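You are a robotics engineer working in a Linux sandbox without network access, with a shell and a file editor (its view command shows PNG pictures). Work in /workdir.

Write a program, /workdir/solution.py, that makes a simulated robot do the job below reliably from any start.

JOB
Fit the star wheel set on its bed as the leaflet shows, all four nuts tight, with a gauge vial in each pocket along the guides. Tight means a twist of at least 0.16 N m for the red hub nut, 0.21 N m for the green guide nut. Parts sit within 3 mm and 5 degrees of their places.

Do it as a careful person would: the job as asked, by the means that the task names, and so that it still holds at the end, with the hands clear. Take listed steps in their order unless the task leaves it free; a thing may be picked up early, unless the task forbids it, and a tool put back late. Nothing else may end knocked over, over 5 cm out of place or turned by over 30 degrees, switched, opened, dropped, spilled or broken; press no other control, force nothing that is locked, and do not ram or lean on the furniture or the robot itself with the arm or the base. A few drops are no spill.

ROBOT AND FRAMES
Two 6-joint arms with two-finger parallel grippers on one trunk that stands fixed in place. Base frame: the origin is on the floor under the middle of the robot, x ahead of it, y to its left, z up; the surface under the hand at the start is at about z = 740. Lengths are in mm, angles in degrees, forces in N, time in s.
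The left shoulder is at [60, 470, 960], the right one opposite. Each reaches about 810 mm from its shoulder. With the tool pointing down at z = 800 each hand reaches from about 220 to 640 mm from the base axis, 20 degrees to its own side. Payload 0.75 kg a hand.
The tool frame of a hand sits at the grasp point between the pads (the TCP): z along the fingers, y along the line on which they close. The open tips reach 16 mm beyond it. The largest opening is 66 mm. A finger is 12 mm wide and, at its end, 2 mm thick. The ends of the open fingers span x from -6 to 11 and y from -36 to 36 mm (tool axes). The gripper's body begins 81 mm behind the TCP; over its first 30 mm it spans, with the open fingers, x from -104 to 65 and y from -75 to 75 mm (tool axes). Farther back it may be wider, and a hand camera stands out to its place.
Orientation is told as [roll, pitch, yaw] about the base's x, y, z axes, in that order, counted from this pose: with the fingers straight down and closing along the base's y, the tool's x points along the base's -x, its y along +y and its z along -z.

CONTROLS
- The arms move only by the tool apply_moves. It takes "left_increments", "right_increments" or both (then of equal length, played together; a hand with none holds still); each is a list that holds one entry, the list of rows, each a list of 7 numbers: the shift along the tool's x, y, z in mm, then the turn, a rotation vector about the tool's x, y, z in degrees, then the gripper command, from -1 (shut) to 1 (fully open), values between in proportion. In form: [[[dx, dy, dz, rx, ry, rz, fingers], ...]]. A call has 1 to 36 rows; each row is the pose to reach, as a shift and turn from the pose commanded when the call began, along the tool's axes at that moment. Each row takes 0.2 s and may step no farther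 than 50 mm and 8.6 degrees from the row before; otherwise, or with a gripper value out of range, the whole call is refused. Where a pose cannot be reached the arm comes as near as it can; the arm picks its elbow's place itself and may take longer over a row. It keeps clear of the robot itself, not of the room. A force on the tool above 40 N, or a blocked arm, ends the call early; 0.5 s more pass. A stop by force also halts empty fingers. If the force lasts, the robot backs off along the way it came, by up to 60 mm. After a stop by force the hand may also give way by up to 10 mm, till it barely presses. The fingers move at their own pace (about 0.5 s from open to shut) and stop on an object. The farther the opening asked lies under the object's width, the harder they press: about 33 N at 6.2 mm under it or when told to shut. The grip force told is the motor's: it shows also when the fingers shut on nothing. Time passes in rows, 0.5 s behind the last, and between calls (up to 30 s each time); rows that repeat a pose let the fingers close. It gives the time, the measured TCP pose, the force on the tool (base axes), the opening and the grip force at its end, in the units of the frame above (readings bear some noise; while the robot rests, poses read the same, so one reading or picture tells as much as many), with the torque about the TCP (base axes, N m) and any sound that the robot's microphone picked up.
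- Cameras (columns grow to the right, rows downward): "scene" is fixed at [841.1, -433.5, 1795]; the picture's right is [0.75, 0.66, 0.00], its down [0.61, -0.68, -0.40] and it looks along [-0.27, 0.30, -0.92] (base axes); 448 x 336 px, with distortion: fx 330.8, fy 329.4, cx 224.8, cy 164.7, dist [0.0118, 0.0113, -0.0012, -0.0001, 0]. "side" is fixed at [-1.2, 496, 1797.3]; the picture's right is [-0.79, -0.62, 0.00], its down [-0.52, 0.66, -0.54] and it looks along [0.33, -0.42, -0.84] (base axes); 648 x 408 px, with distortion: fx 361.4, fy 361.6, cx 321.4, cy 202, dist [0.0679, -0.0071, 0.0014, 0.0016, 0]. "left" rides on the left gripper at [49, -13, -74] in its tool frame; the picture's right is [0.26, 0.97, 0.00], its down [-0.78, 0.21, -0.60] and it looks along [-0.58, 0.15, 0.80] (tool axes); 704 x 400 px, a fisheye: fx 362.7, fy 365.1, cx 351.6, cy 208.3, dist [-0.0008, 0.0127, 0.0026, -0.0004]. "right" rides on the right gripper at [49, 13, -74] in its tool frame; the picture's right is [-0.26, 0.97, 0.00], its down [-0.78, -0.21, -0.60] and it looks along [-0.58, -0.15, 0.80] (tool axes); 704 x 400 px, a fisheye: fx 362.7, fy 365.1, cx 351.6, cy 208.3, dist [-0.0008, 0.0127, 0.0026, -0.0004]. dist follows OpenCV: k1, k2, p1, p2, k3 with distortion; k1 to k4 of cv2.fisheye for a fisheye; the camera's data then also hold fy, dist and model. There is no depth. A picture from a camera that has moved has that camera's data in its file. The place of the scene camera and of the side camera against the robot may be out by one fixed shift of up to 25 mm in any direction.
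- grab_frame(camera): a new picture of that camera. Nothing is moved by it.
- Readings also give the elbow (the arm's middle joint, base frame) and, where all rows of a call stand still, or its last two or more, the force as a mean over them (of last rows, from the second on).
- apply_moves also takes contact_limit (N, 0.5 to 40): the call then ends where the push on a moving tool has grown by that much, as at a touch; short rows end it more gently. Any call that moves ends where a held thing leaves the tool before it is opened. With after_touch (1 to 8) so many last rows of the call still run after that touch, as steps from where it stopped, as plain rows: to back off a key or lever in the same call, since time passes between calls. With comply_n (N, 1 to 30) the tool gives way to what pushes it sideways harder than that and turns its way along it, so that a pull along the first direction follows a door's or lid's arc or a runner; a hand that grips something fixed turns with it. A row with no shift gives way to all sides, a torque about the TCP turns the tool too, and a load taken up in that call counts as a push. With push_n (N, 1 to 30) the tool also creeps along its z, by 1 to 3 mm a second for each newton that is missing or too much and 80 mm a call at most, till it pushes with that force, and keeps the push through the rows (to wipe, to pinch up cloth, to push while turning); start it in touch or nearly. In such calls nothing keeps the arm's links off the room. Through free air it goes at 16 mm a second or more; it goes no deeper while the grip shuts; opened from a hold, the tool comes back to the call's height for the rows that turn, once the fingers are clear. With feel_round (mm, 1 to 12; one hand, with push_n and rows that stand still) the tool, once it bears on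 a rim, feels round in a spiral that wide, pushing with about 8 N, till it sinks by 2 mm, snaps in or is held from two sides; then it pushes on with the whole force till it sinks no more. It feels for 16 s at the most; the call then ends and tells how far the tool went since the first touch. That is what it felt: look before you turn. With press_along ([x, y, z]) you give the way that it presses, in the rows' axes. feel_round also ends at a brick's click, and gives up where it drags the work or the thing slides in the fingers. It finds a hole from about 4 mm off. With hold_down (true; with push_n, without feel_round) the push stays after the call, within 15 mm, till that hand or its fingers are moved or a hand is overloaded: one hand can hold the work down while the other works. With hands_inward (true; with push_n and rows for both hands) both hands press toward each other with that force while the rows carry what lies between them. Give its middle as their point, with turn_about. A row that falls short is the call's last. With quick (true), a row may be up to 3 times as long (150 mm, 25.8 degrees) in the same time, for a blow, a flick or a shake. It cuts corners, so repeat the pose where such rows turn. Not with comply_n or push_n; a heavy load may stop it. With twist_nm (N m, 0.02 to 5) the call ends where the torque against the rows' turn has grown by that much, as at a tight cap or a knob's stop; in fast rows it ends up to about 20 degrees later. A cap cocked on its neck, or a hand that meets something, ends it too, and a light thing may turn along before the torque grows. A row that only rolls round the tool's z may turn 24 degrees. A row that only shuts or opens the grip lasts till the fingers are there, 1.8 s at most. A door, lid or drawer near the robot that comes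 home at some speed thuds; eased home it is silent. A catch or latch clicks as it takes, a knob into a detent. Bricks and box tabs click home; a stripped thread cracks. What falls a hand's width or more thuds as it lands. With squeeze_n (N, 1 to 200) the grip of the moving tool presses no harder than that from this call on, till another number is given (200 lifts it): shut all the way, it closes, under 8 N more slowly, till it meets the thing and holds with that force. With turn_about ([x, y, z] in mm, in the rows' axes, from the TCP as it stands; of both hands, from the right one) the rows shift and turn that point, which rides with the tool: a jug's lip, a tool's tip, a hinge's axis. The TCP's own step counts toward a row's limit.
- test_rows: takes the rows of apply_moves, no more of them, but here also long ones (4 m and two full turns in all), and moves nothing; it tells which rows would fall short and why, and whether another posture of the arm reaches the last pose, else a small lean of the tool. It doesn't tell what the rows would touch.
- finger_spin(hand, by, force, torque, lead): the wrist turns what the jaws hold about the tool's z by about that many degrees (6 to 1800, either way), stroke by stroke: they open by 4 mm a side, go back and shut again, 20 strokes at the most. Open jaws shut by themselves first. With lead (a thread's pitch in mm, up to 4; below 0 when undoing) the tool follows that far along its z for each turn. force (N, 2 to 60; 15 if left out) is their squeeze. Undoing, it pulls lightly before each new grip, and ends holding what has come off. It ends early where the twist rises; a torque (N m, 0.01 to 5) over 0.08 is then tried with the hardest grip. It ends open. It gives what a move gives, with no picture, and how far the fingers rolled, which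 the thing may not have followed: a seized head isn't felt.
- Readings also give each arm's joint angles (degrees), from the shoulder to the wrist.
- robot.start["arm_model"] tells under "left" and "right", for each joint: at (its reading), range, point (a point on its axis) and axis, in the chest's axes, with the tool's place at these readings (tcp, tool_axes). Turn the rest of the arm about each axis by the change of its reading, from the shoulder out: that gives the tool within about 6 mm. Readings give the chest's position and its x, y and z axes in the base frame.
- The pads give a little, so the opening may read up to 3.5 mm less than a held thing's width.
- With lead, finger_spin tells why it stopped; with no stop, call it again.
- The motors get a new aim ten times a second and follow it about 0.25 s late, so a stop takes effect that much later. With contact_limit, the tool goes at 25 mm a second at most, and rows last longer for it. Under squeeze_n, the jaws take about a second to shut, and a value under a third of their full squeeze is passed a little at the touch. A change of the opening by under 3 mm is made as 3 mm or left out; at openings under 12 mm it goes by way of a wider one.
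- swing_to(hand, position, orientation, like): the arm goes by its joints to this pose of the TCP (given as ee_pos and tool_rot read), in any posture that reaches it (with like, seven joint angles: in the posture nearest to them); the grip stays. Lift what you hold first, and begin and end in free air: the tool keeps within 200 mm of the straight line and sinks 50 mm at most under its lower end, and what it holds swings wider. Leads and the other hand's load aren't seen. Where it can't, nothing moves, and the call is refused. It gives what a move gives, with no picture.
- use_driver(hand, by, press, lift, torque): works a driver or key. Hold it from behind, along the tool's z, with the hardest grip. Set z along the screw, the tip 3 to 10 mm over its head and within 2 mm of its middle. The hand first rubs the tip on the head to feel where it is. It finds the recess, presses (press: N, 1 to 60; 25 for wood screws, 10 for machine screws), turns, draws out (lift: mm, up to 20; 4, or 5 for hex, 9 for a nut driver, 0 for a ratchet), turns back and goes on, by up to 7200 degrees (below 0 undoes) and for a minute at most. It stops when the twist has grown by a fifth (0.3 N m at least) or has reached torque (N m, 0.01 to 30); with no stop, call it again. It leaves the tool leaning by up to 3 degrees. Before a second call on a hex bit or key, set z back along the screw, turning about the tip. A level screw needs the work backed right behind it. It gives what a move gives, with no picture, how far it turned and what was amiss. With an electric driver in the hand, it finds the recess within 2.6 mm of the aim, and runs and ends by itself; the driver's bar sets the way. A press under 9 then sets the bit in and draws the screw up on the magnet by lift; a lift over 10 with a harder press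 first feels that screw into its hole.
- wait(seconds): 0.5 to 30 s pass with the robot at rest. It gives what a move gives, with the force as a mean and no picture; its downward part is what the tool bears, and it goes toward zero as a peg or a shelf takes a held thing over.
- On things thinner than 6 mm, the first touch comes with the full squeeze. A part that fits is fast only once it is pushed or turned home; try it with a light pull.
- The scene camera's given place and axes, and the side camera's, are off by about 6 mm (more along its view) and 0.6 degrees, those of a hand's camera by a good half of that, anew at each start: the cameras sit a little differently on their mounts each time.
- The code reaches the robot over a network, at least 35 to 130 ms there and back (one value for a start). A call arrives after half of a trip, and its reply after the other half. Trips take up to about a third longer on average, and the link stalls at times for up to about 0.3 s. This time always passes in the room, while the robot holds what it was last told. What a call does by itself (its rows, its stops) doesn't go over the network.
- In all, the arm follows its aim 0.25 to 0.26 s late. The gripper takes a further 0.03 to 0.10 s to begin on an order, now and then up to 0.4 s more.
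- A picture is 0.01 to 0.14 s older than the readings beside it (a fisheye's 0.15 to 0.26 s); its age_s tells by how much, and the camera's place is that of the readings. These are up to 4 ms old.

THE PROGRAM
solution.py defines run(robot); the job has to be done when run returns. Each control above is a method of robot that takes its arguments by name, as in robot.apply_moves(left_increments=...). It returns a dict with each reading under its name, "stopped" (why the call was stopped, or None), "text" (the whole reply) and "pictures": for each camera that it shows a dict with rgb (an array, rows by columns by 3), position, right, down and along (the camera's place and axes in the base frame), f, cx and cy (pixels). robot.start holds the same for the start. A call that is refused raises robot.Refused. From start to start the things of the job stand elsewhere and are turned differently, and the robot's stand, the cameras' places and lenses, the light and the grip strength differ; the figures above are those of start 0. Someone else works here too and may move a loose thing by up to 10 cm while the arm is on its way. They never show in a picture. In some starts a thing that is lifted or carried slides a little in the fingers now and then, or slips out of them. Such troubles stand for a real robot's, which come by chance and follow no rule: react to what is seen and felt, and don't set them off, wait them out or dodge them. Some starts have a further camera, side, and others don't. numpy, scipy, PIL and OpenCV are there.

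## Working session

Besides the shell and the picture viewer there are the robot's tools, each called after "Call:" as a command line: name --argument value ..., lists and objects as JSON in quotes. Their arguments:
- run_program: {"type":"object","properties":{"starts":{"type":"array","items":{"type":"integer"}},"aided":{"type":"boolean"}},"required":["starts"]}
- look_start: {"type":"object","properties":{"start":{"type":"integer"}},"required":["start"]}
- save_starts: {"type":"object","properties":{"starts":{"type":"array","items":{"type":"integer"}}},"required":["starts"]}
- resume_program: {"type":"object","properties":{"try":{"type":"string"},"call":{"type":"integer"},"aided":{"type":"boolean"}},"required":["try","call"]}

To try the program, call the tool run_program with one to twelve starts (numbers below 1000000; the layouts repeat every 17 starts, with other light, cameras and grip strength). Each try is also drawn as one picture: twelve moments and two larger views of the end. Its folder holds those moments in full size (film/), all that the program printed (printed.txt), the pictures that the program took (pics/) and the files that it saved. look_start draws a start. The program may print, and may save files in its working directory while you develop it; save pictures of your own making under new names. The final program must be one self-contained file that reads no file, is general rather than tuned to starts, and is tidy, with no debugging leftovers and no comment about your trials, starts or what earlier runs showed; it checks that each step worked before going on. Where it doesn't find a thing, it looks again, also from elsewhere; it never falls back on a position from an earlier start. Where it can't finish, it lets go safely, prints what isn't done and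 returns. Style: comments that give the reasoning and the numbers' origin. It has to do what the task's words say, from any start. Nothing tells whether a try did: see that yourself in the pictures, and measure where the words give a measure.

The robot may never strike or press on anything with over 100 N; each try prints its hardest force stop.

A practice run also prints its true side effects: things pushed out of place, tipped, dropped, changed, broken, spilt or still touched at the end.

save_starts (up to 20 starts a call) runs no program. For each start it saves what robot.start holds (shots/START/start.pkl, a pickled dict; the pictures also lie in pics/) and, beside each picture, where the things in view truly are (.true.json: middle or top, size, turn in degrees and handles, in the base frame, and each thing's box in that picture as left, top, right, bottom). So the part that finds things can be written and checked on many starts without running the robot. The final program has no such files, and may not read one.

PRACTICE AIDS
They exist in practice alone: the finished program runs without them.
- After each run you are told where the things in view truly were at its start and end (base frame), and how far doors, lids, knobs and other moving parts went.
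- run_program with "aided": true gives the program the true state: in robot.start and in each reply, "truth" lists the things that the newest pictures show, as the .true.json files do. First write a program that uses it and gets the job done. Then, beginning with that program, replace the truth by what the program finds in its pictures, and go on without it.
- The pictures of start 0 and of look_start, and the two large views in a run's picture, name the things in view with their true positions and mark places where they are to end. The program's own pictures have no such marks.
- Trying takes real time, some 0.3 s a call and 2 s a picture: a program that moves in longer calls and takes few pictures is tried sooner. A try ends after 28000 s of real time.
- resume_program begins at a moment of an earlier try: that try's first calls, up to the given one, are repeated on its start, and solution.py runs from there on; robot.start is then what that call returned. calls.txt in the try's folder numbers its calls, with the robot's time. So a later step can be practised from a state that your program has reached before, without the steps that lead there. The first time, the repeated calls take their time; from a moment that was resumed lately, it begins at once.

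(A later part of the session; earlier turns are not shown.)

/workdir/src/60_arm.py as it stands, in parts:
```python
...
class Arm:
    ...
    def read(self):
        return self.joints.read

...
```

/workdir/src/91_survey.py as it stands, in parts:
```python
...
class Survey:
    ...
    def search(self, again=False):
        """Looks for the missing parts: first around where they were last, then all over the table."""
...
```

```bash
cd /workdir && grep -n "TAKE\|TROUBLE\|THREAD\|SEATED\|PUT\|checkpoint\|hold err" runs/050_start125/out.txt | cut -c1-220 | sed -n 1,50p; sed -n '/checkpoint s1 /,$p' runs/050_start125/out.txt | sed -n 1,50p | cut -c1-330
```

```text
29:checkpoint s0 85
31:TAKE n89 t149 collar cost 3.2 p0.6 r T0 g54 (371,-292) L54 a43 h0 c0.7 q[35, 138, -71, -52] -> r T0 g54 (618,26) L54 a-3 h0 c1.9 q[69, 44, -11, 12]
35:  hold err [0.9 0.1 -0.8] [-0.2 -0.5 0.3] w 39.8 truth ([373.0, -291.0, 850.0], [844.0, 856.0], -149.0, 0)
36:THREAD n105 t171 the collar entry 72.0 r T0 g55 (618,26) L54 a-3 h0 c2.2 q[70, 44, -12, 11]
64:  SEATED t210 the collar ([614.0, 30.0, 758.0], [752.0, 764.0], -178.0, 0)
65:checkpoint s1 136
67:TAKE n140 t217 guide cost 3.1 p2.5 l T0 g38 (671,268) L38 a-21 h0 c0.5 q[60, 59, -36, 32] -> l T0 g38 (617,26) L38 a1 h0 c0.0 q[63, 46, -3, 34]
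71:TROUBLE 153 the left arm was stopped: stopped in row 11 (left hand): the held thing left the tool; the commanded pose is now the measured one
74:TAKE n164 t249 guide cost 3.0 p2.5 l T0 g38 (645,297) L38 a-34 h0 c0.4 q[60, 58, -44, 41] -> l T0 g38 (618,26) L38 a1 h0 c0.0 q[63, 46, -3, 35]
76:TROUBLE 169 the guide is not where it was
79:TAKE n179 t272 guide cost 3.9 p2.8 l T0 g44 (645,297) L44 a-35 h0 c1.1 q[59, 63, -58, 38] -> l T0 g44 (618,26) L44 a1 h0 c0.0 q[60, 55, -2, 22]
81:TROUBLE 184 the guide is not where it was
84:TAKE n194 t295 guide cost 5.5 p2.9 l T0 g44 (646,297) L44 a-34 h0 c2.4 q[59, 63, -58, 37] -> l T0 g44 (618,26) L44 a1 h0 c0.3 q[60, 55, -2, 22]
86:TROUBLE 199 the guide is not where it was
89:TAKE n209 t318 guide cost 5.3 p3.1 l T0 g32 (645,297) L32 a-19 h0 c0.9 q[54, 68, -28, 32] -> l T0 g32 (618,26) L32 a17 h5 c1.3 q[61, 46, 12, 45]
91:TROUBLE 214 the guide is not where it was
94:TAKE n224 t341 guide cost 6.4 p4.1 l T0 g26 (646,297) L26 a-19 h0 c0.5 q[56, 61, -19, 42] -> l T0 g26 (618,26) L26 a17 h0 c1.8 q[68, 32, 6, 58]
96:TROUBLE 229 the guide is not where it was
99:TAKE n239 t364 guide cost 7.7 p4.4 l T0 g44 (646,296) L44 a-27 h0 c1.9 q[55, 72, -63, 29] -> l T0 g44 (618,26) L44 a9 h0 c1.4 q[58, 60, 19, 22]
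101:TROUBLE 244 the guide is not where it was
104:TAKE n254 t389 guide cost 6.2 p4.1 l T0 g38 (646,297) L38 a-27 h0 c0.6 q[56, 67, -45, 33] -> l T0 g38 (618,26) L38 a9 h10 c1.5 q[59, 52, 9, 33]
106:TROUBLE 259 the guide is not where it was
109:TAKE n269 t413 guide cost 6.9 p3.7 l T0 g44 (646,297) L44 a-27 h0 c1.0 q[55, 72, -63, 29] -> l T0 g44 (618,26) L44 a9 h5 c2.3 q[57, 60, 19, 22]
111:TROUBLE 274 the guide is not where it was
checkpoint s1 136
   look 140 bed 0.62 n525 x1 [-0.2 0.1 0.0 0.0 0.2 0.1] | guide 0.80 n556 x1 [1.2 0.2 -1.1 -0.0 -0.0 -0.1]
TAKE n140 t217 guide cost 3.1 p2.5 l T0 g38 (671,268) L38 a-21 h0 c0.5 q[60, 59, -36, 32] -> l T0 g38 (617,26) L38 a1 h0 c0.0 q[63, 46, -3, 34]
   look 145 guide 0.80 n591 x4 [-1.4 0.2 -0.2 0.2 0.0 0.5]
   look 148 guide 0.74 n610 x3 [0.5 0.2 0.2 0.1 0.2 -0.4]
  STOP 153 stopped in row 11 (left hand): the held thing left the tool; the commanded pose is now the measured one
TROUBLE 153 the left arm was stopped: stopped in row 11 (left hand): the held thing left the tool; the commanded pose is now the measured one
   look 161 LOSE guide | bed 0.64 n545 x0 [0.4 -0.1 0.0 -0.0 0.0 0.1] | NEW guide [645.5 296.9] -14 T0 mid [645.5 296.9 745.3] ([681.0, 292.0, 749.0], [737.0, 762.0], -103.0, 4)
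   look 164 bed 0.65 n460 x0 [0.0 -0.2 -0.2 -0.0 0.0 0.0] | guide 0.68 n563 x8 [-1.8 -0.2 4.0 -0.1 0.2 0.0] | guide 0.56 n423 x2 [0.6 -0.8 1.8 -0.0 -0.0 1.1] | guide 0.59 n463 x6 [-0.2 -1.2 2.8 -0.0 -0.0 6.7] | guide 0.59 n494 x6 [-0.7 -1.2 3.3 -0.0 0.0 5.1] | guide 0.59 n546 x8 [-1.5 -1.1 4.1 -0.0 0.0 5.9] | guide 0.69 n567 x15
TAKE n164 t249 guide cost 3.0 p2.5 l T0 g38 (645,297) L38 a-34 h0 c0.4 q[60, 58, -44, 41] -> l T0 g38 (618,26) L38 a1 h0 c0.0 q[63, 46, -3, 35]
   look 169 guide 0.40 n533 x5 [-0.9 1.8 -1.0 0.3 -0.1 -0.1] | guide 0.41 n545 x3 [-1.2 2.1 -1.0 0.2 -0.2 1.9] | LOSE guide
TROUBLE 169 the guide is not where it was
   look 176 bed 0.68 n535 x0 [0.4 -0.3 -0.1 -0.0 -0.1 0.1] | guide 0.85 n379 x1 [-0.6 0.5 0.6 0.0 -0.1 -0.1] | NEW guide [645.1 296.7] -14 T0 mid [645.1 296.7 745.2] ([681.0, 292.0, 749.0], [737.0, 762.0], -103.0, 4)
   look 179 bed 0.67 n474 x0 [-0.3 -0.5 -0.2 0.0 0.0 -0.0] | guide 0.69 n562 x7 [-1.4 -0.2 3.7 -0.1 0.2 0.0] | guide 0.58 n420 x2 [0.6 -0.7 1.6 -0.0 -0.0 2.2] | guide 0.59 n454 x3 [0.1 -0.9 2.1 -0.0 -0.0 3.8] | guide 0.60 n473 x3 [-0.4 -1.0 2.7 -0.0 0.0 -0.4] | guide 0.60 n538 x5 [-1.1 -0.9 3.3 -0.0 0.0 4.4] | guide 0.70 n562 x1
TAKE n179 t272 guide cost 3.9 p2.8 l T0 g44 (645,297) L44 a-35 h0 c1.1 q[59, 63, -58, 38] -> l T0 g44 (618,26) L44 a1 h0 c0.0 q[60, 55, -2, 22]
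   look 184 guide 0.42 n538 x12 [0.4 1.9 -2.1 0.4 -0.5 -0.1] | guide 0.42 n541 x10 [0.4 1.9 -2.2 0.3 -0.4 -1.4] | LOSE guide
TROUBLE 184 the guide is not where it was
   look 191 bed 0.66 n533 x0 [0.4 -0.3 -0.5 0.0 -0.1 0.1] | guide 0.85 n386 x0 [-0.6 0.1 0.3 0.0 -0.1 0.0] | NEW guide [645.2 296.5] -14 T0 mid [645.2 296.5 745.2] ([681.0, 292.0, 749.0], [737.0, 762.0], -103.0, 4)
   look 194 bed 0.67 n484 x0 [0.2 -0.3 -0.3 0.0 -0.0 0.0] | guide 0.68 n564 x7 [-1.1 0.2 3.6 -0.1 0.2 0.0] | guide 0.55 n423 x1 [0.8 -0.6 1.3 -0.0 -0.0 1.8] | guide 0.58 n448 x2 [0.1 -1.0 2.1 -0.0 -0.0 1.4] | guide 0.58 n476 x3 [-0.4 -1.0 2.6 -0.0 0.0 0.8] | guide 0.58 n542 x6 [-1.2 -0.9 3.4 -0.0 0.0 5.1] | guide 0.69 n562 x15 [
TAKE n194 t295 guide cost 5.5 p2.9 l T0 g44 (646,297) L44 a-34 h0 c2.4 q[59, 63, -58, 37] -> l T0 g44 (618,26) L44 a1 h0 c0.3 q[60, 55, -2, 22]
   look 199 guide 0.42 n542 x12 [0.1 1.6 -2.2 0.4 -0.4 -0.3] | guide 0.44 n571 x26 [-4.0 -5.4 3.1 -0.8 0.6 -0.6] | LOSE guide
TROUBLE 199 the guide is not where it was
   look 206 bed 0.68 n529 x1 [0.5 -0.3 -0.4 -0.0 -0.1 0.1] | guide 0.85 n386 x0 [-0.4 0.2 0.2 0.0 -0.1 0.0] | NEW guide [645.6 296.8] -14 T0 mid [645.6 296.8 745.2] ([681.0, 292.0, 749.0], [737.0, 762.0], -103.0, 4)
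   look 209 bed 0.64 n458 x0 [-0.1 -0.1 -0.3 0.0 0.0 -0.0] | guide 0.67 n565 x6 [-1.4 -0.0 3.2 -0.1 0.2 0.0] | guide 0.56 n421 x1 [0.7 -0.5 1.2 -0.0 -0.0 2.7] | guide 0.58 n455 x3 [0.2 -0.7 1.7 -0.0 -0.0 4.9] | guide 0.57 n491 x3 [-0.4 -0.9 2.4 -0.0 0.0 4.2] | guide 0.58 n544 x6 [-1.0 -0.8 2.9 -0.0 0.0 6.4] | guide 0.68 n565 x14
TAKE n209 t318 guide cost 5.3 p3.1 l T0 g32 (645,297) L32 a-19 h0 c0.9 q[54, 68, -28, 32] -> l T0 g32 (618,26) L32 a17 h5 c1.3 q[61, 46, 12, 45]
   look 214 guide 0.68 n688 x105 [-5.4 1.6 5.8 -1.2 1.2 -1.2] | guide 0.67 n694 x83 [-5.5 1.6 5.8 -1.3 1.1 -1.4] | LOSE guide
TROUBLE 214 the guide is not where it was
   look 221 bed 0.68 n531 x0 [0.3 -0.4 -0.7 0.0 -0.0 0.0] | guide 0.86 n362 x0 [-0.4 0.1 0.3 0.0 -0.1 0.1] | NEW guide [645.6 296.7] -14 T0 mid [645.6 296.7 745.2] ([681.0, 292.0, 749.0], [737.0, 762.0], -103.0, 4)
   look 224 bed 0.66 n458 x0 [0.2 -0.2 -0.4 0.0 -0.0 -0.0] | guide 0.67 n564 x5 [-1.2 -0.0 3.1 -0.1 0.2 0.0] | guide 0.57 n420 x1 [0.6 -0.7 1.3 -0.0 -0.0 2.2] | guide 0.58 n446 x2 [0.1 -0.9 1.9 -0.0 -0.0 1.4] | guide 0.59 n475 x2 [-0.4 -0.9 2.3 -0.0 0.0 0.7] | guide 0.58 n520 x3 [-0.9 -0.9 2.8 -0.0 0.0 -1.1] | guide 0.68 n565 x1
TAKE n224 t341 guide cost 6.4 p4.1 l T0 g26 (646,297) L26 a-19 h0 c0.5 q[56, 61, -19, 42] -> l T0 g26 (618,26) L26 a17 h0 c1.8 q[68, 32, 6, 58]
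   look 229 guide 0.70 n658 x91 [-4.4 1.6 5.7 -1.1 1.1 -1.0] | guide 0.69 n659 x73 [-4.5 1.6 5.7 -1.2 1.0 -1.2] | LOSE guide
TROUBLE 229 the guide is not where it was
   look 236 bed 0.67 n530 x0 [0.4 -0.6 -0.4 -0.0 -0.1 0.1] | guide 0.85 n389 x0 [-0.5 0.2 -0.1 0.0 -0.1 0.0] | NEW guide [645.5 296.7] -14 T0 mid [645.5 296.7 745.2] ([681.0, 292.0, 749.0], [737.0, 762.0], -103.0, 4)
   look 239 bed 0.66 n476 x0 [-0.1 -0.6 -0.6 0.0 -0.0 -0.1] | guide 0.68 n566 x6 [-1.0 -0.2 3.1 -0.1 0.2 -0.0] | guide 0.57 n424 x1 [0.6 -0.5 1.2 -0.0 -0.0 2.9] | guide 0.59 n444 x1 [0.4 -0.6 1.2 -0.0 -0.0 0.8] | guide 0.60 n478 x2 [-0.2 -0.7 2.0 -0.0 0.0 2.6] | guide 0.59 n519 x2 [-0.6 -0.7 2.4 -0.0 0.0 -0.9] | guide 0.69 n566 
TAKE n239 t364 guide cost 7.7 p4.4 l T0 g44 (646,296) L44 a-27 h0 c1.9 q[55, 72, -63, 29] -> l T0 g44 (618,26) L44 a9 h0 c1.4 q[58, 60, 19, 22]
   look 244 guide 0.40 n600 x7 [-0.6 1.8 -1.2 0.5 -0.0 -0.4] | guide 0.39 n619 x3 [-1.5 2.0 -0.2 0.3 0.2 -0.6] | LOSE guide
TROUBLE 244 the guide is not where it was
   look 251 bed 0.67 n531 x0 [0.6 -0.5 -0.4 -0.0 -0.1 0.0] | guide 0.85 n396 x0 [-0.6 0.2 -0.2 0.0 -0.1 0.0] | NEW guide [645.5 296.7] -14 T0 mid [645.5 296.7 745.2] ([681.0, 292.0, 749.0], [737.0, 762.0], -103.0, 4)
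   look 254 bed 0.64 n486 x1 [-0.2 -0.2 -0.7 0.1 0.0 0.0] | guide 0.66 n565 x5 [-1.1 -0.0 2.9 -0.1 0.2 0.0] | guide 0.57 n427 x3 [0.6 -0.6 1.2 -0.0 -0.0 5.2] | guide 0.57 n450 x1 [0.4 -0.7 1.3 -0.0 -0.0 2.2] | guide 0.58 n477 x2 [-0.2 -0.9 2.0 -0.0 -0.0 0.2] | guide 0.58 n543 x5 [-0.9 -0.7 2.7 -0.0 0.0 5.9] | guide 0.67 n565 x13
TAKE n254 t389 guide cost 6.2 p4.1 l T0 g38 (646,297) L38 a-27 h0 c0.6 q[56, 67, -45, 33] -> l T0 g38 (618,26) L38 a9 h10 c1.5 q[59, 52, 9, 33]
   look 259 guide 0.48 n645 x41 [-3.6 1.8 3.4 -0.8 0.5 -0.9] | guide 0.63 n650 x81 [-5.8 2.2 5.7 -1.4 1.1 -1.6] | LOSE guide
TROUBLE 259 the guide is not where it was
   look 266 bed 0.66 n529 x1 [0.4 -0.5 -0.5 0.0 -0.1 0.0] | guide 0.85 n384 x0 [-0.2 0.1 -0.2 0.0 -0.1 0.1] | NEW guide [645.8 296.6] -14 T0 mid [645.8 296.6 745.1] ([681.0, 292.0, 749.0], [737.0, 762.0], -103.0, 4)
   look 269 bed 0.66 n459 x0 [0.4 -0.5 -0.3 -0.0 -0.0 0.0] | guide 0.68 n564 x5 [-1.1 0.0 2.9 -0.1 0.2 -0.1] | guide 0.56 n422 x1 [0.6 -0.7 1.3 -0.0 -0.0 2.3] | guide 0.57 n453 x2 [0.1 -0.8 1.7 -0.0 -0.0 2.5] | guide 0.59 n479 x2 [-0.4 -0.9 2.2 -0.0 -0.0 0.3] | guide 0.59 n543 x5 [-1.1 -0.8 2.9 -0.0 0.0 5.5] | guide 0.69 n566 x1
TAKE n269 t413 guide cost 6.9 p3.7 l T0 g44 (646,297) L44 a-27 h0 c1.0 q[55, 72, -63, 29] -> l T0 g44 (618,26) L44 a9 h5 c2.3 q[57, 60, 19, 22]
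   look 274 guide 0.41 n606 x6 [-1.2 1.5 -0.5 0.4 0.2 -0.4] | guide 0.64 n666 x111 [-5.7 2.3 5.4 -1.6 1.5 -1.3] | LOSE guide
TROUBLE 274 the guide is not where it was
```

```bash
cd /workdir && cat src/60_arm.py src/92_threading.py src/85_seats.py src/00_head.py
```

```text
# ---------------------------------------------------------------------------------------------
# Moving an arm.  Goals are joint readings, so that each joint's friction can be allowed for.
# ---------------------------------------------------------------------------------------------

OPEN = 66.0


class Trouble(Exception):
    """A step has not come off."""


@contextmanager
def reported():
    """A trouble ends the block and is printed."""
    try:
        yield
    except Trouble as trouble:
        print(trouble)


def lags(read):
    """Command less reading at which each joint comes to rest after turning down, and after turning up.

    Measured on the arms: a part for bare friction, and one for each 100 mm of the weight's lever.
    """
    points, axes, tool = links(read)
    levers = (np.cross((points[3] + tool[:3, 3]) / 2 - points, -Z) * axes).sum(1) / 100
    return (np.array([[-0.16, -0.23, -0.5, -0.15, -0.25, -0.2], [0.16, 0.43, 0.17, 0.15, 0.3, 0.2]])
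            - levers * np.array([[0, 0.48, 0.11, 1.1, 0.4, 0], [0, 0.13, 0, 1.1, 0.3, 0]]))


def spaced(corners, most):
    """The readings from the first corner on through the others, in steps of at most these angles."""
    path = []
    for first, last in zip(corners, corners[1:]):
        path += list(np.linspace(first, last, 2 + int(np.abs((last - first) / most).max()))[1:])
    return path


class Arm:
    SHORT = np.array([0.06, 0.25, 0.28, 0.1, 0.17, 0.15])  # this far short of its lag, no joint stirs
    SLACK = np.array([0.01, 0.06, 0.04, 0.1, 0.05, 0.1])  # smaller turns aren't tried
    # What the offsets don't explain; it changes over about 20 degrees of joint travel.
    WANDER = np.array([0.6, 0.6, 0.6, 0.2, 0.2, 0.2])

    def __init__(self, robot, belief, side):
        self.robot, self.side = robot, side
        self.sign = 1 if side == "left" else -1
        self.signs = np.array([-1, 1, 1, -1, 1, -1]) if side == "left" else np.ones(6)
        self.shoulder = pose((60, 470 * self.sign, 960))
        self.base = Frame(belief, None, self.shoulder, (4, 4, 2, 0.4, 0.4, 0.2))
        self.joints = Joints(belief, self.base, (1.1, 0.5, 0.6, 3.2, 2, 3.5))
        self.tool = Frame(belief, self.joints, pose(), self.WANDER)
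        self.take(robot.start)
        mount = inverse(self.shoulder @ links(self.read)[2]) @ View(robot.start["pictures"][side]).told
        self.camera = Frame(belief, self.tool, mount, (3.5, 3.5, 5, 0.35, 0.35, 0.35))
        self.command, self.grip = self.read, OPEN
        self.in_step = False  # whether self.command is what the robot counts rows from
        self.held = None

    @property
    def read(self):
        return self.joints.read

    def take(self, reply):
        """Notes a reply's readings."""
        reading = {key[len(self.side) + 1:]: value for key, value in reply.items() if key.startswith(self.side + "_")}
        self.opening, self.force, self.torque = reading["width"], np.array(reading["wrist_force"]), np.array(reading["torque"])
        # The angles are told to a tenth of a degree, a millimetre at the hand; the pose is finer.
        angles = np.delete(reading["joint angles"], 2) * self.signs
        tool = links(angles)[2]
        told = inverse(self.shoulder) @ pose(reading["ee_pos"], Rotation.from_euler("xyz", reading["tool_rot"], degrees=True).as_matrix() @ TOOL_DOWN)
        angles = angles + np.linalg.lstsq(np.vstack([rates(angles, tool[:3, 3]), np.eye(6)]), np.r_[gap(told, tool), np.zeros(6)], rcond=None)[0]
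        kept = math.exp(-np.abs(angles - self.read).max() / 20)
        self.tool.local = nudge(kept * gap(self.tool.local, pose()))
        self.tool.doubt(self.WANDER * math.sqrt(1 - kept ** 2), kept)
        self.joints.read = angles

    def tool_at(self, read):
        return self.joints.pose(read) @ self.tool.local

    def azimuth_to(self, point):
        return bearing(point - self.shoulder[:3, 3])

    def reading_for(self, tools, roll=0.0):
        """The joint readings at which the tool truly has these poses; not numbers where it can't."""
        angles = angles_for(inverse(self.base.pose()) @ tools @ inverse(self.tool.local), roll)
        widest = np.abs(tools[..., 1, :3] @ HAND_CORNERS.T + tools[..., 1, 3:]).max(-1, keepdims=True)
        return np.where(widest < WALLS - 15, angles - self.joints.offsets, np.nan)

    def solve(self, goal, seed, point=(0, 0, 0), sideways=0.2, upward=1.0, lean=1.0, swivel=1.0, shoulder=20.0):
        """The readings near seed that bring the tool nearest to a pose.

        The numbers tell which misses count alike: a point of the tool lying sideways or upward of
        its goal, the tool's lean, its other turns, and the shoulder's turn from the seed.
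        """
        weights = np.kron(np.eye(2), about(2, -azimuth_of(goal))) / np.array([[sideways, sideways, upward, swivel, lean, swivel]]).T
        stay = 1 / np.array([20, shoulder, 20, 20, 20, 20])
        base = self.base.pose()
        goal, read = goal @ pose(point), seed.copy()
        for _ in range(12):
            now = self.tool_at(read) @ pose(point)
            slopes = np.kron(np.eye(2), base[:3, :3]) @ rates(read + self.joints.offsets, moved(inverse(base), now[:3, 3]))
            limits = np.clip(LOWEST - read, -10, -1e-6), np.clip(FARTHEST - read, 0, 10)
            step = lsq_linear(np.vstack([weights @ slopes, np.diag(stay)]),
                              np.r_[weights @ gap(goal, now), (seed - read) * stay], limits, method="bvls").x
            read = read + step
            if np.abs(step).max() < 0.01:
                break
        return read

    def path(self, *goals, step=12.0, start=None):
        """Readings along straight lines through these poses, or as near to them as the arm gets."""
        path = [self.read if start is None else start]
        for first, last in zip((self.tool_at(path[0]), *goals), goals):
            way = gap(last, first)
            count = 1 + int(max(length(way[:3]) / step, length(way[3:]) / 5))
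            for k in range(count):
                path.append(self.solve(between(first, last, (k + 1) / count), path[-1]))
        # Stretched out, a short step takes long turns, and the joints would not keep pace.
        return spaced(path, (3, 2, 4, 10, 6, 10))

    def commands(self, path, fine=False):
        """The commands that take the joints along a path of readings."""
        at, command, commands = self.read, self.command, []
        for goal in path:
            down, up = lags(goal)
            moving, rising = np.abs(goal - at) > self.SLACK, goal > at
            verge = np.where(rising, up - self.SHORT, down + self.SHORT)
            lag = np.where(rising, up, down)
            if fine:  # not to overshoot; but a joint that has stuck at some lag needs that again
                stuck = np.clip(self.command - self.read, down - 0.5, up + 0.5)
                lag = np.where(rising, np.maximum(verge, stuck), np.minimum(verge, stuck))
            # A shoulder or elbow that turns back would start late, and the hand would dip.
            late = moving & (np.sign(goal - at) * (at + verge - command) > 0.4)
            if late[1:3].any() and np.abs(goal - at)[1:3].max() > 0.5:
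                commands.append(np.where(late, at + verge, command))
            command = np.where(moving, goal + lag, command)
            at = np.where(moving, goal, at)
            commands.append(command)
        return list(np.clip(commands, LOWEST + 0.05, HIGHEST - 0.05))

    def _call(self, control, **arguments):
        self.in_step = False
        try:
            reply = control(**arguments)
        except self.robot.Refused as refusal:
            raise Trouble(f"the {self.side} arm cannot go there: {refusal}") from refusal
        self.take(reply)
        self.in_step = not reply["stopped"] and "out of reach" not in reply["text"]
        if reply["stopped"]:
            raise Trouble(f"the {self.side} arm was stopped: {reply['stopped']}")

    def _swing(self, command):
        tool = self.shoulder @ links(command)[2]
        rot = Rotation.from_matrix(tool[:3, :3] @ TOOL_DOWN).as_euler("xyz", degrees=True)
        self.command = command
        self._call(self.robot.swing_to, hand=self.side, position=tool[:3, 3].tolist(), orientation=rot.tolist(),
                   like=np.insert(command * self.signs, 2, 0).tolist())

    def swing(self, goal):
        """Goes to these readings by the joints."""
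        self._swing(self.commands([goal])[-1])

    def carry(self, goal):
        """Goes to these readings by the joints, in short rows: a swing may not flip a laden wrist."""
        for _ in range(4):
            corners = [self.read, goal]
            if goal[4] * self.read[4] < 0:
                # Through the straight wrist, the robot keeps to the path only if the bend alone changes.
                middle = (self.read + goal) / 2
                corners[1:1] = [np.r_[middle[:4], side * 12 * np.sign(goal[4]), middle[5]] for side in (-1, 1)]
            self.follow(spaced(corners, (2.5, 3, 4, 12, 8.2, 12)))
            if np.abs(self.read - goal).max() < 25 and length(gap(links(goal)[2], links(self.read)[2])[:3]) < 15:
                return
            self.in_step = False
        raise Trouble(f"the {self.side} arm keeps taking another posture")

    def at_ease(self):
        """The command at which no joint is near to stirring."""
        return np.clip(self.read + lags(self.read).mean(0), LOWEST + 0.05, HIGHEST - 0.05)

    def resume(self):
        """After a stop the robot counts rows from a pose of its own; this gives it a known one."""
        if not self.in_step:
            self._swing(self.at_ease())

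    def play(self, commands, **limits):
        """Runs through joint commands, one row each unless that would be too long a step."""
        queue = list(commands)
        while queue:
            back, rows, row = inverse(links(self.command)[2]), [], np.zeros(6)
            while queue and len(rows) < 36:
                command = queue[0]
                # A row may step 50 mm and 8.6 degrees.
                for count in range(1, 100):
                    partway = self.command + (command - self.command) / count
                    step = gap(back @ links(partway)[2], pose()) - row
                    if length(step[:3]) < 40 and length(step[3:]) < 8.4 and np.abs(partway - self.command).max() < 18:
                        break
                if count == 1:
                    queue.pop(0)
                self.command, row = partway, row + step
                rows.append([*row.tolist(), float(np.clip(2 * self.grip / OPEN - 1, -1, 1))])
            self._call(self.robot.apply_moves, **{self.side + "_increments": [rows]}, **limits)
            if queue:
                self.resume()

    def follow(self, path, fine=False):
        self.resume()
        self.play(self.commands(path, fine))

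    def glide(self, *goals, step=12.0, fine=False):
        """Goes along straight lines through these poses."""
        path = self.path(*goals, step=step)
        self.follow(path, fine)
        # A push is aimed up to 18 mm beyond what it meets.
        if length((self.tool_at(path[-1]) - self.tool.pose())[:3, 3]) > 30:
            raise Trouble(f"the {self.side} arm has fallen short")

    def trim(self, goal, point, within=0.4, tries=5):
        """Brings a point of the tool over its goal, sparing the shoulder, which moves in jerks."""
        for _ in range(tries):
            miss = moved(goal, point) - moved(self.tool.pose(), point)
            if length(miss[:2]) < within and abs(miss[2]) < 1.5:
                return
            self.follow([self.solve(goal, self.read, point, sideways=0.1, lean=0.7, swivel=0.3, shoulder=0.15)], fine=True)

    def set_grip(self, opening, **limits):
        self.resume()
        self.grip = opening
        self.play([self.command] * 2, **limits)

    def holds(self):
        """Whether the shut fingers still have their part between them."""
        return self.opening > self.held.kind.width / 2

    def rest(self, seconds=0.5):
        self.take(self.robot.wait(seconds=seconds))

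    def look(self):
        """A picture, taken once the arm has settled, since it is older than the readings."""
        self.rest()
        view = View(self.robot.grab_frame(camera=self.side)["pictures"][self.side])
        view.blind = finger_mask(view, inverse(self.camera.local), self.opening)
        return view


SEATED = np.array([0.4, 0.4, 0.4, 0.3, 0.3, 2.0])  # the holes have half a millimetre of play


class Threading:
    """Lowers a held part on to its seat, and lets go of it.

    The holes have a millimetre of play and the arm is no better than that, so the part is
    pressed down lightly and rubbed about until it sinks.
    """

    # From, to (in mm outward from the shoulder) and half the width of each search.
    SEARCHES = ((-1.8, 3, 1.8), (-3.5, 4, 2.2), (-5, 5, 3), (-5, 5, 3))

    def __init__(self, handling, route, seat):
        self.handling, self.seat, self.part = handling, seat, route.part
        self.arm, _, self.way = route.goal.best(route.hold)
        self.release = self.way[2, 3]
        self.holes = POSTS if seat.kind.name == "guide" else [0 * Z]
        self.taken = self.hold = self.part.local  # how the part sat in the fingers at first, and as steered by
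        self.witnesses = []

    def place(self):
        return self.handling.world.bed.pose() @ self.seat.place

    def goal(self, height, out=0.0, aside=0.0, twist=0.0):
        """The tool's pose for the part at this height over its seat, and this much beside it."""
        place = self.place() @ upright(0, 0, height - self.release, twist) @ self.way
        return shifted(place @ inverse(self.hold), about(2, self.arm.azimuth_to(place[:3, 3])) @ (out, aside, 0))

    def height(self, hold=None):
        """Of the part's highest hole over its seat."""
        part = self.part.pose() if hold is None else self.arm.tool.pose() @ hold
        return moved(inverse(self.place()) @ part, self.holes)[:, 2].max()

    def look(self, give):
        """A push bends the arm and shifts the part in the fingers by about give mm."""
        self.arm.tool.doubt(give * np.array([1, 0.5, 0.5, 0.1, 0.2, 0.1]))
        seen = self.handling.see_held(self.arm, give, self.handling.world.stack(), self.witnesses)
        if seen is False or tilt_of(inverse(self.taken) @ self.part.local) > 20:
            raise Trouble(f"{self.seat.name} has shifted in the fingers")
        # A guide that bears on a post's top tips; steering it level would only tip it further.
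        if len(self.holes) == 1 or not -5.5 < self.height() - self.seat.entry < 2:
            self.hold = self.part.local

    def weave(self, height, out, width):
        """Rubs the part to both sides and 0.8 mm outward, the arm aiming at this height.

        The wrist gives way outward under the push, and the shoulder moves smoothly only while
        it keeps its direction: so the search runs that way.  A guide's holes want a twist too.
        """
        path = [self.arm.read]
        for k in range(1, 7):
            at = out + 0.8 * k / 6
            twist = 0.6 * width * heading(170 * at)[1] if len(self.holes) > 1 else 0
            path.append(self.arm.solve(self.goal(height, at, width * heading(60 * k)[1], twist), path[-1]))
            path[-1][1] = max(path[-1][1], path[-2][1])
        self.arm.follow(path[1:], fine=True)

    def has_sunk(self, out):
        """Lying on a stud's top, a part reads up to 3 mm too low, or more if it tips in the fingers."""
        entry = self.seat.entry
        if self.height(self.hold) > entry - 3.5:
            return False
        self.look(0.7)
        if entry - 5.5 < self.height() < entry - 2:
            self.arm.glide(self.goal(entry - 9, min(out, 0)), step=2, fine=True)
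            self.look(0.7)
        return self.height() <= entry - 5.5

    def enter(self):
        arm, entry = self.arm, self.seat.entry
        for first, last, width in self.SEARCHES:
            arm.glide(self.goal(entry + 10, first))
            self.look(0.3)
            # 5 mm too low, the arm presses with about 6 N.
            arm.glide(self.goal(entry + 2, first), self.goal(entry - 5, first), step=2, fine=True)
            for out in np.arange(first, last, 0.8):
                if self.has_sunk(out):
                    return
                self.weave(entry - 5, out, width)
            if self.has_sunk(last):
                return
            arm.glide(shifted(arm.tool.pose(), 14 * Z), step=4)
            self.look(0.7)
        raise Trouble(f"{self.seat.name} does not go on")

    def lower(self):
        """Now the stud guides the part.  Friction would wedge it if it bore outward on the stud."""
        for _ in range(7):
            start = self.height()
            if start < self.release + 3:
                return
            aim = max(self.release - 1.5, start - 18)
            self.arm.glide(self.goal(aim, -0.7), step=3, fine=True)
            self.look(0.4)
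            if self.height() > aim + 4.5:
                for out in (-2.4, -1.6, -0.8, 0):
                    self.weave(self.height() - 5, out, 1.5)
                self.look(0.7)

    def run(self):
        handling, arm, part = self.handling, self.arm, self.part
        handling.go_over(arm, self.goal(self.release), self.place() @ self.way)
        self.look(1.0)
        # Leaning far, a hand's camera sees a small part edge on, and can't tell how far out it is.
        if part.kind.name in ("spacer", "green nut") and tilt_of(self.goal(0)) < 135:
            tools = [between(self.goal(self.release), arm.tool.pose(), share) for share in np.linspace(0, 1, 5)]
            self.witnesses = [other for other in handling.world.arms if other is not arm and not other.held
                              and handling.watch(other, moved(self.place(), self.seat.entry * Z), arm, tools)]
        self.enter()
        self.lower()
        if self.height() > self.seat.entry - 2:
            raise Trouble(f"{self.seat.name} has come off again")
        yaw = yaw_of(inverse(self.place()) @ part.pose())
        if part.kind.name in ("guide", "wheel"):
            yaw -= wrap(yaw, part.kind.period)
        handling.let_go(arm, handling.world.bed, self.place() @ upright(0, 0, 0, yaw), SEATED)


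def seats():
    """The seats in the leaflet's order; within one of its steps the farthest comes first."""
    def seat(name, kind, at, z, top, loose=0, tilts=(0,)):
        return Seat(name, KINDS[kind], pose((*at[:2], z)), top - z, loose, tilts)

    hub, posts = 0 * Z, list(zip(("middle", "left", "right"), POSTS))
    return [
        seat("the collar", "collar", hub, 0, SHAFT_TOP, 10),
        seat("the lower guide", "guide", hub, 12, POST_TOP, 10),
        seat("the lower wheel", "wheel", hub, 12, SHAFT_TOP, 10),
        *(seat(f"the {name} spacer", "spacer", at, 22, POST_TOP, 33, (0, 4, 8, 12, 16)) for name, at in posts),
        seat("the upper guide", "guide", hub, 34, POST_TOP, 10),
        seat("the upper wheel", "wheel", hub, 34, SHAFT_TOP, 5),
        *(seat(f"the {name} green nut", "green nut", at, 51.5, POST_TOP, 3, (0, 4, 8)) for name, at in posts),
        seat("the red nut", "red nut", hub, 64, SHAFT_TOP),
        *(seat(f"the vial at {angle} degrees", "vial", 58 * heading(angle), 0, 44, 17) for angle in (22.5, -22.5, 67.5, -67.5))]
"""Fits the star wheel set on its bed."""
import math
from collections import namedtuple
from contextlib import contextmanager
from functools import cached_property
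from itertools import product

import cv2
import numpy as np
from scipy.linalg import eigh
from scipy.ndimage import maximum_filter1d
from scipy.optimize import lsq_linear
from scipy.spatial import KDTree
from scipy.spatial.transform import Rotation
```

```bash
cd /workdir && for r in runs/0{41,42,43,44,45,46,47,48,49,50}_start*; do [ -f $r/out.txt ] && python - "$r" <<'E'
import sys,re
r=sys.argv[1]; L=open(r+'/out.txt').read().split('\n'); last=''
for i,l in enumerate(L):
    if l.startswith(('TAKE','THREAD','PUT')): last=' '.join(l.split()[:6])
    if l.startswith('TROUBLE') and ('left the tool' in l or 'not in the fingers' in l or 'as it should' in l or 'shifted' in l):
        nxt=next((re.search(r'NEW .*',x)[0][:150] for x in L[i:i+12] if 'NEW ' in x),'')
        print(r[5:],l[:14],l[-60:-45] if 'left the' in l else l[12:60],'|',last,'|',nxt)
E
done
```

```text
041_start55 TROUBLE 285 th the middle spacer has shifted in the fingers | THREAD n276 t386 the middle spacer | 
041_start55 TROUBLE 1692 t  the vial at 67.5 degrees has shifted in the fin | THREAD n1677 t2839 the vial at | 
041_start55 TROUBLE 1720 t ng left the too | TAKE n1706 t2881 vial cost 0.3 | 
041_start55 TROUBLE 1881 t  the vial at 67.5 degrees has shifted in the fin | THREAD n1866 t3045 the vial at | 
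041_start55 TROUBLE 1943 t  the vial at 67.5 degrees has shifted in the fin | THREAD n1914 t3109 the vial at | 
041_start56 TROUBLE 163 th ng left the too | TAKE n149 t219 guide cost 2.9 | NEW guide [503.4 347.1] -10 [549.0, 336.0, 745.0]
041_start56 TROUBLE 1379 t  the vial at 22.5 degrees has shifted in the fin | THREAD n1361 t2426 the vial at | 
041_start56 TROUBLE 1574 t  the vial at 67.5 degrees has shifted in the fin | THREAD n1557 t2682 the vial at | NEW vial [315.4 9.6] -0 [317.0, 8.0, 771.0]
041_start56 TROUBLE 1604 t ng left the too | TAKE n1590 t2729 vial cost 0.1 | NEW vial [315.4 9.6] -0 [317.0, 8.0, 771.0]
041_start56 TROUBLE 1653 t  the vial at 67.5 degrees has shifted in the fin | THREAD n1633 t2778 the vial at | 
041_start56 TROUBLE 1704 t  the vial at 67.5 degrees has shifted in the fin | THREAD n1688 t2850 the vial at | NEW vial [311.3 3.7] 0 [313.0, 3.0, 771.0]
041_start56 TROUBLE 1733 t ng left the too | TAKE n1720 t2897 vial cost 2.4 | NEW vial [311.3 3.7] 0 [313.0, 3.0, 771.0]
041_start56 TROUBLE 1825 t  the vial at -67.5 degrees has shifted in the fi | THREAD n1805 t3000 the vial at | 
041_start56 TROUBLE 1870 t  the vial at -67.5 degrees has shifted in the fi | THREAD n1858 t3080 the vial at | 
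041_start59 TROUBLE 286 th the middle spacer has shifted in the fingers | THREAD n279 t391 the middle spacer | 
041_start59 TROUBLE 1821 t  the vial at 67.5 degrees has shifted in the fin | THREAD n1800 t3061 the vial at | 
041_start59 TROUBLE 1864 t  the vial at 67.5 degrees has shifted in the fin | THREAD n1850 t3131 the vial at | 
041_start59 TROUBLE 1906 t  the vial at 67.5 degrees has shifted in the fin | THREAD n1894 t3194 the vial at | 
041_start59 TROUBLE 1951 t  the vial at 67.5 degrees has shifted in the fin | THREAD n1935 t3250 the vial at | 
041_start60 TROUBLE 545 th the guide does not lie in the fingers as it shou | TAKE n527 t733 guide cost 3.3 | 
041_start60 TROUBLE 573 th the guide does not lie in the fingers as it shou | TAKE n558 t776 guide cost 3.3 | 
041_start60 TROUBLE 601 th the guide does not lie in the fingers as it shou | TAKE n586 t815 guide cost 4.2 | 
041_start60 TROUBLE 630 th the guide does not lie in the fingers as it shou | TAKE n614 t857 guide cost 5.1 | 
041_start64 TROUBLE 569 th the guide does not lie in the fingers as it shou | TAKE n554 t772 guide cost 3.3 | 
041_start64 TROUBLE 599 th the guide does not lie in the fingers as it shou | TAKE n582 t812 guide cost 3.3 | 
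041_start64 TROUBLE 636 th the upper guide has shifted in the fingers | THREAD n631 t877 the upper guide | 
041_start64 TROUBLE 688 th the upper guide has shifted in the fingers | THREAD n670 t934 the upper guide | 
041_start64 TROUBLE 729 th the upper guide has shifted in the fingers | THREAD n724 t1013 the upper guide | 
041_start64 TROUBLE 758 th the guide does not lie in the fingers as it shou | TAKE n744 t1047 guide cost 5.8 | 
041_start64 TROUBLE 789 th the guide does not lie in the fingers as it shou | TAKE n771 t1084 guide cost 7.9 | 
041_start66 TROUBLE 130 th the collar is not in the fingers | TAKE n102 t160 collar cost 1.3 | NEW collar [277.1 25.6] 0 [276.0, 27.0, 746.0]
041_start66 TROUBLE 182 th the collar is not in the fingers | TAKE n155 t217 collar cost 2.2 | NEW collar [277.0 25.7] -0 [276.0, 27.0, 746.0]
041_start66 TROUBLE 220 th the collar is not in the fingers | TAKE n192 t258 collar cost 3.5 | NEW collar [276.9 26.2] -0 [276.0, 27.0, 746.0]
044_start114 TROUBLE 419 th ng left the too | TAKE n402 t550 guide cost 3.4 | NEW guide [546.4 298.8] 4 T0 mid [546.4 298.8 744.9] ([589.0, 295.0, 745.0], [740.0, 750.0], -87.0, 0)
044_start116 TROUBLE 170 th the lower guide has shifted in the fingers | THREAD n156 t232 the lower guide | 
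044_start117 TROUBLE 167 th the lower guide has shifted in the fingers | THREAD n147 t224 the lower guide | NEW guide [669.3 387.4] 3 T0 mid [669.3 387.4 745.0] ([711.0, 389.0, 745.0], [740.0, 750.0], -87.0, 0)
044_start117 TROUBLE 621 th the middle green nut has shifted in the fingers | THREAD n618 t865 the middle green | 
050_start120 TROUBLE 200 th ng left the too | THREAD n199 t283 the lower wheel | NEW wheel [693.0 -184.3] 103 T0 mid [693.0 -184.3 750.9] ([690.0, -183.0, 751.0], [740.0, 762.0], -77.0, 0)
050_start121 TROUBLE 198 th ng left the too | TAKE n185 t267 wheel cost 2.7 | NEW wheel [667.7 -350.1] 39 T0 mid [667.7 -350.1 750.9] ([671.0, -354.0, 751.0], [740.0, 762.0], -141.0, 0)
050_start121 TROUBLE 224 th ng left the too | TAKE n210 t298 wheel cost 2.7 | NEW wheel [663.1 -352.8] 39 T0 mid [663.1 -352.8 750.9] ([666.0, -357.0, 751.0], [740.0, 762.0], -141.0, 0)
050_start121 TROUBLE 655 th ng left the too | TAKE n643 t850 wheel cost 1.9 | NEW wheel [662.8 -355.1] 39 T0 mid [662.8 -355.1 750.9] ([665.0, -359.0, 751.0], [740.0, 762.0], -142.0, 0)
050_start125 TROUBLE 153 th ng left the too | TAKE n140 t217 guide cost 3.1 | NEW guide [645.5 296.9] -14 T0 mid [645.5 296.9 745.3] ([681.0, 292.0, 749.0], [737.0, 762.0], -103.0, 4)
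050_start126 TROUBLE 1216 t ng left the too | TAKE n1202 t2154 vial cost 2.7 | NEW vial [418.2 -3.9] 18 T90 mid [447.6 5.9 767.7] ([456.0, 13.0, 754.0], [734.0, 775.0], 110.0, 92)
050_start126 TROUBLE 1558 t ng left the too | TAKE n1541 t2722 vial cost 1.0 | NEW vial [363.8 61.3] 45 T90 mid [385.6 83.4 754.1] ([386.0, 85.0, 754.0], [734.0, 775.0], 136.0, 92)
050_start127 TROUBLE 190 th ng left the too | TAKE n176 t265 wheel cost 2.4 | NEW wheel [716.0 -418.1] 74 T0 mid [716.0 -418.1 750.9] ([718.0, -418.0, 751.0], [740.0, 762.0], -106.0, 0)
```

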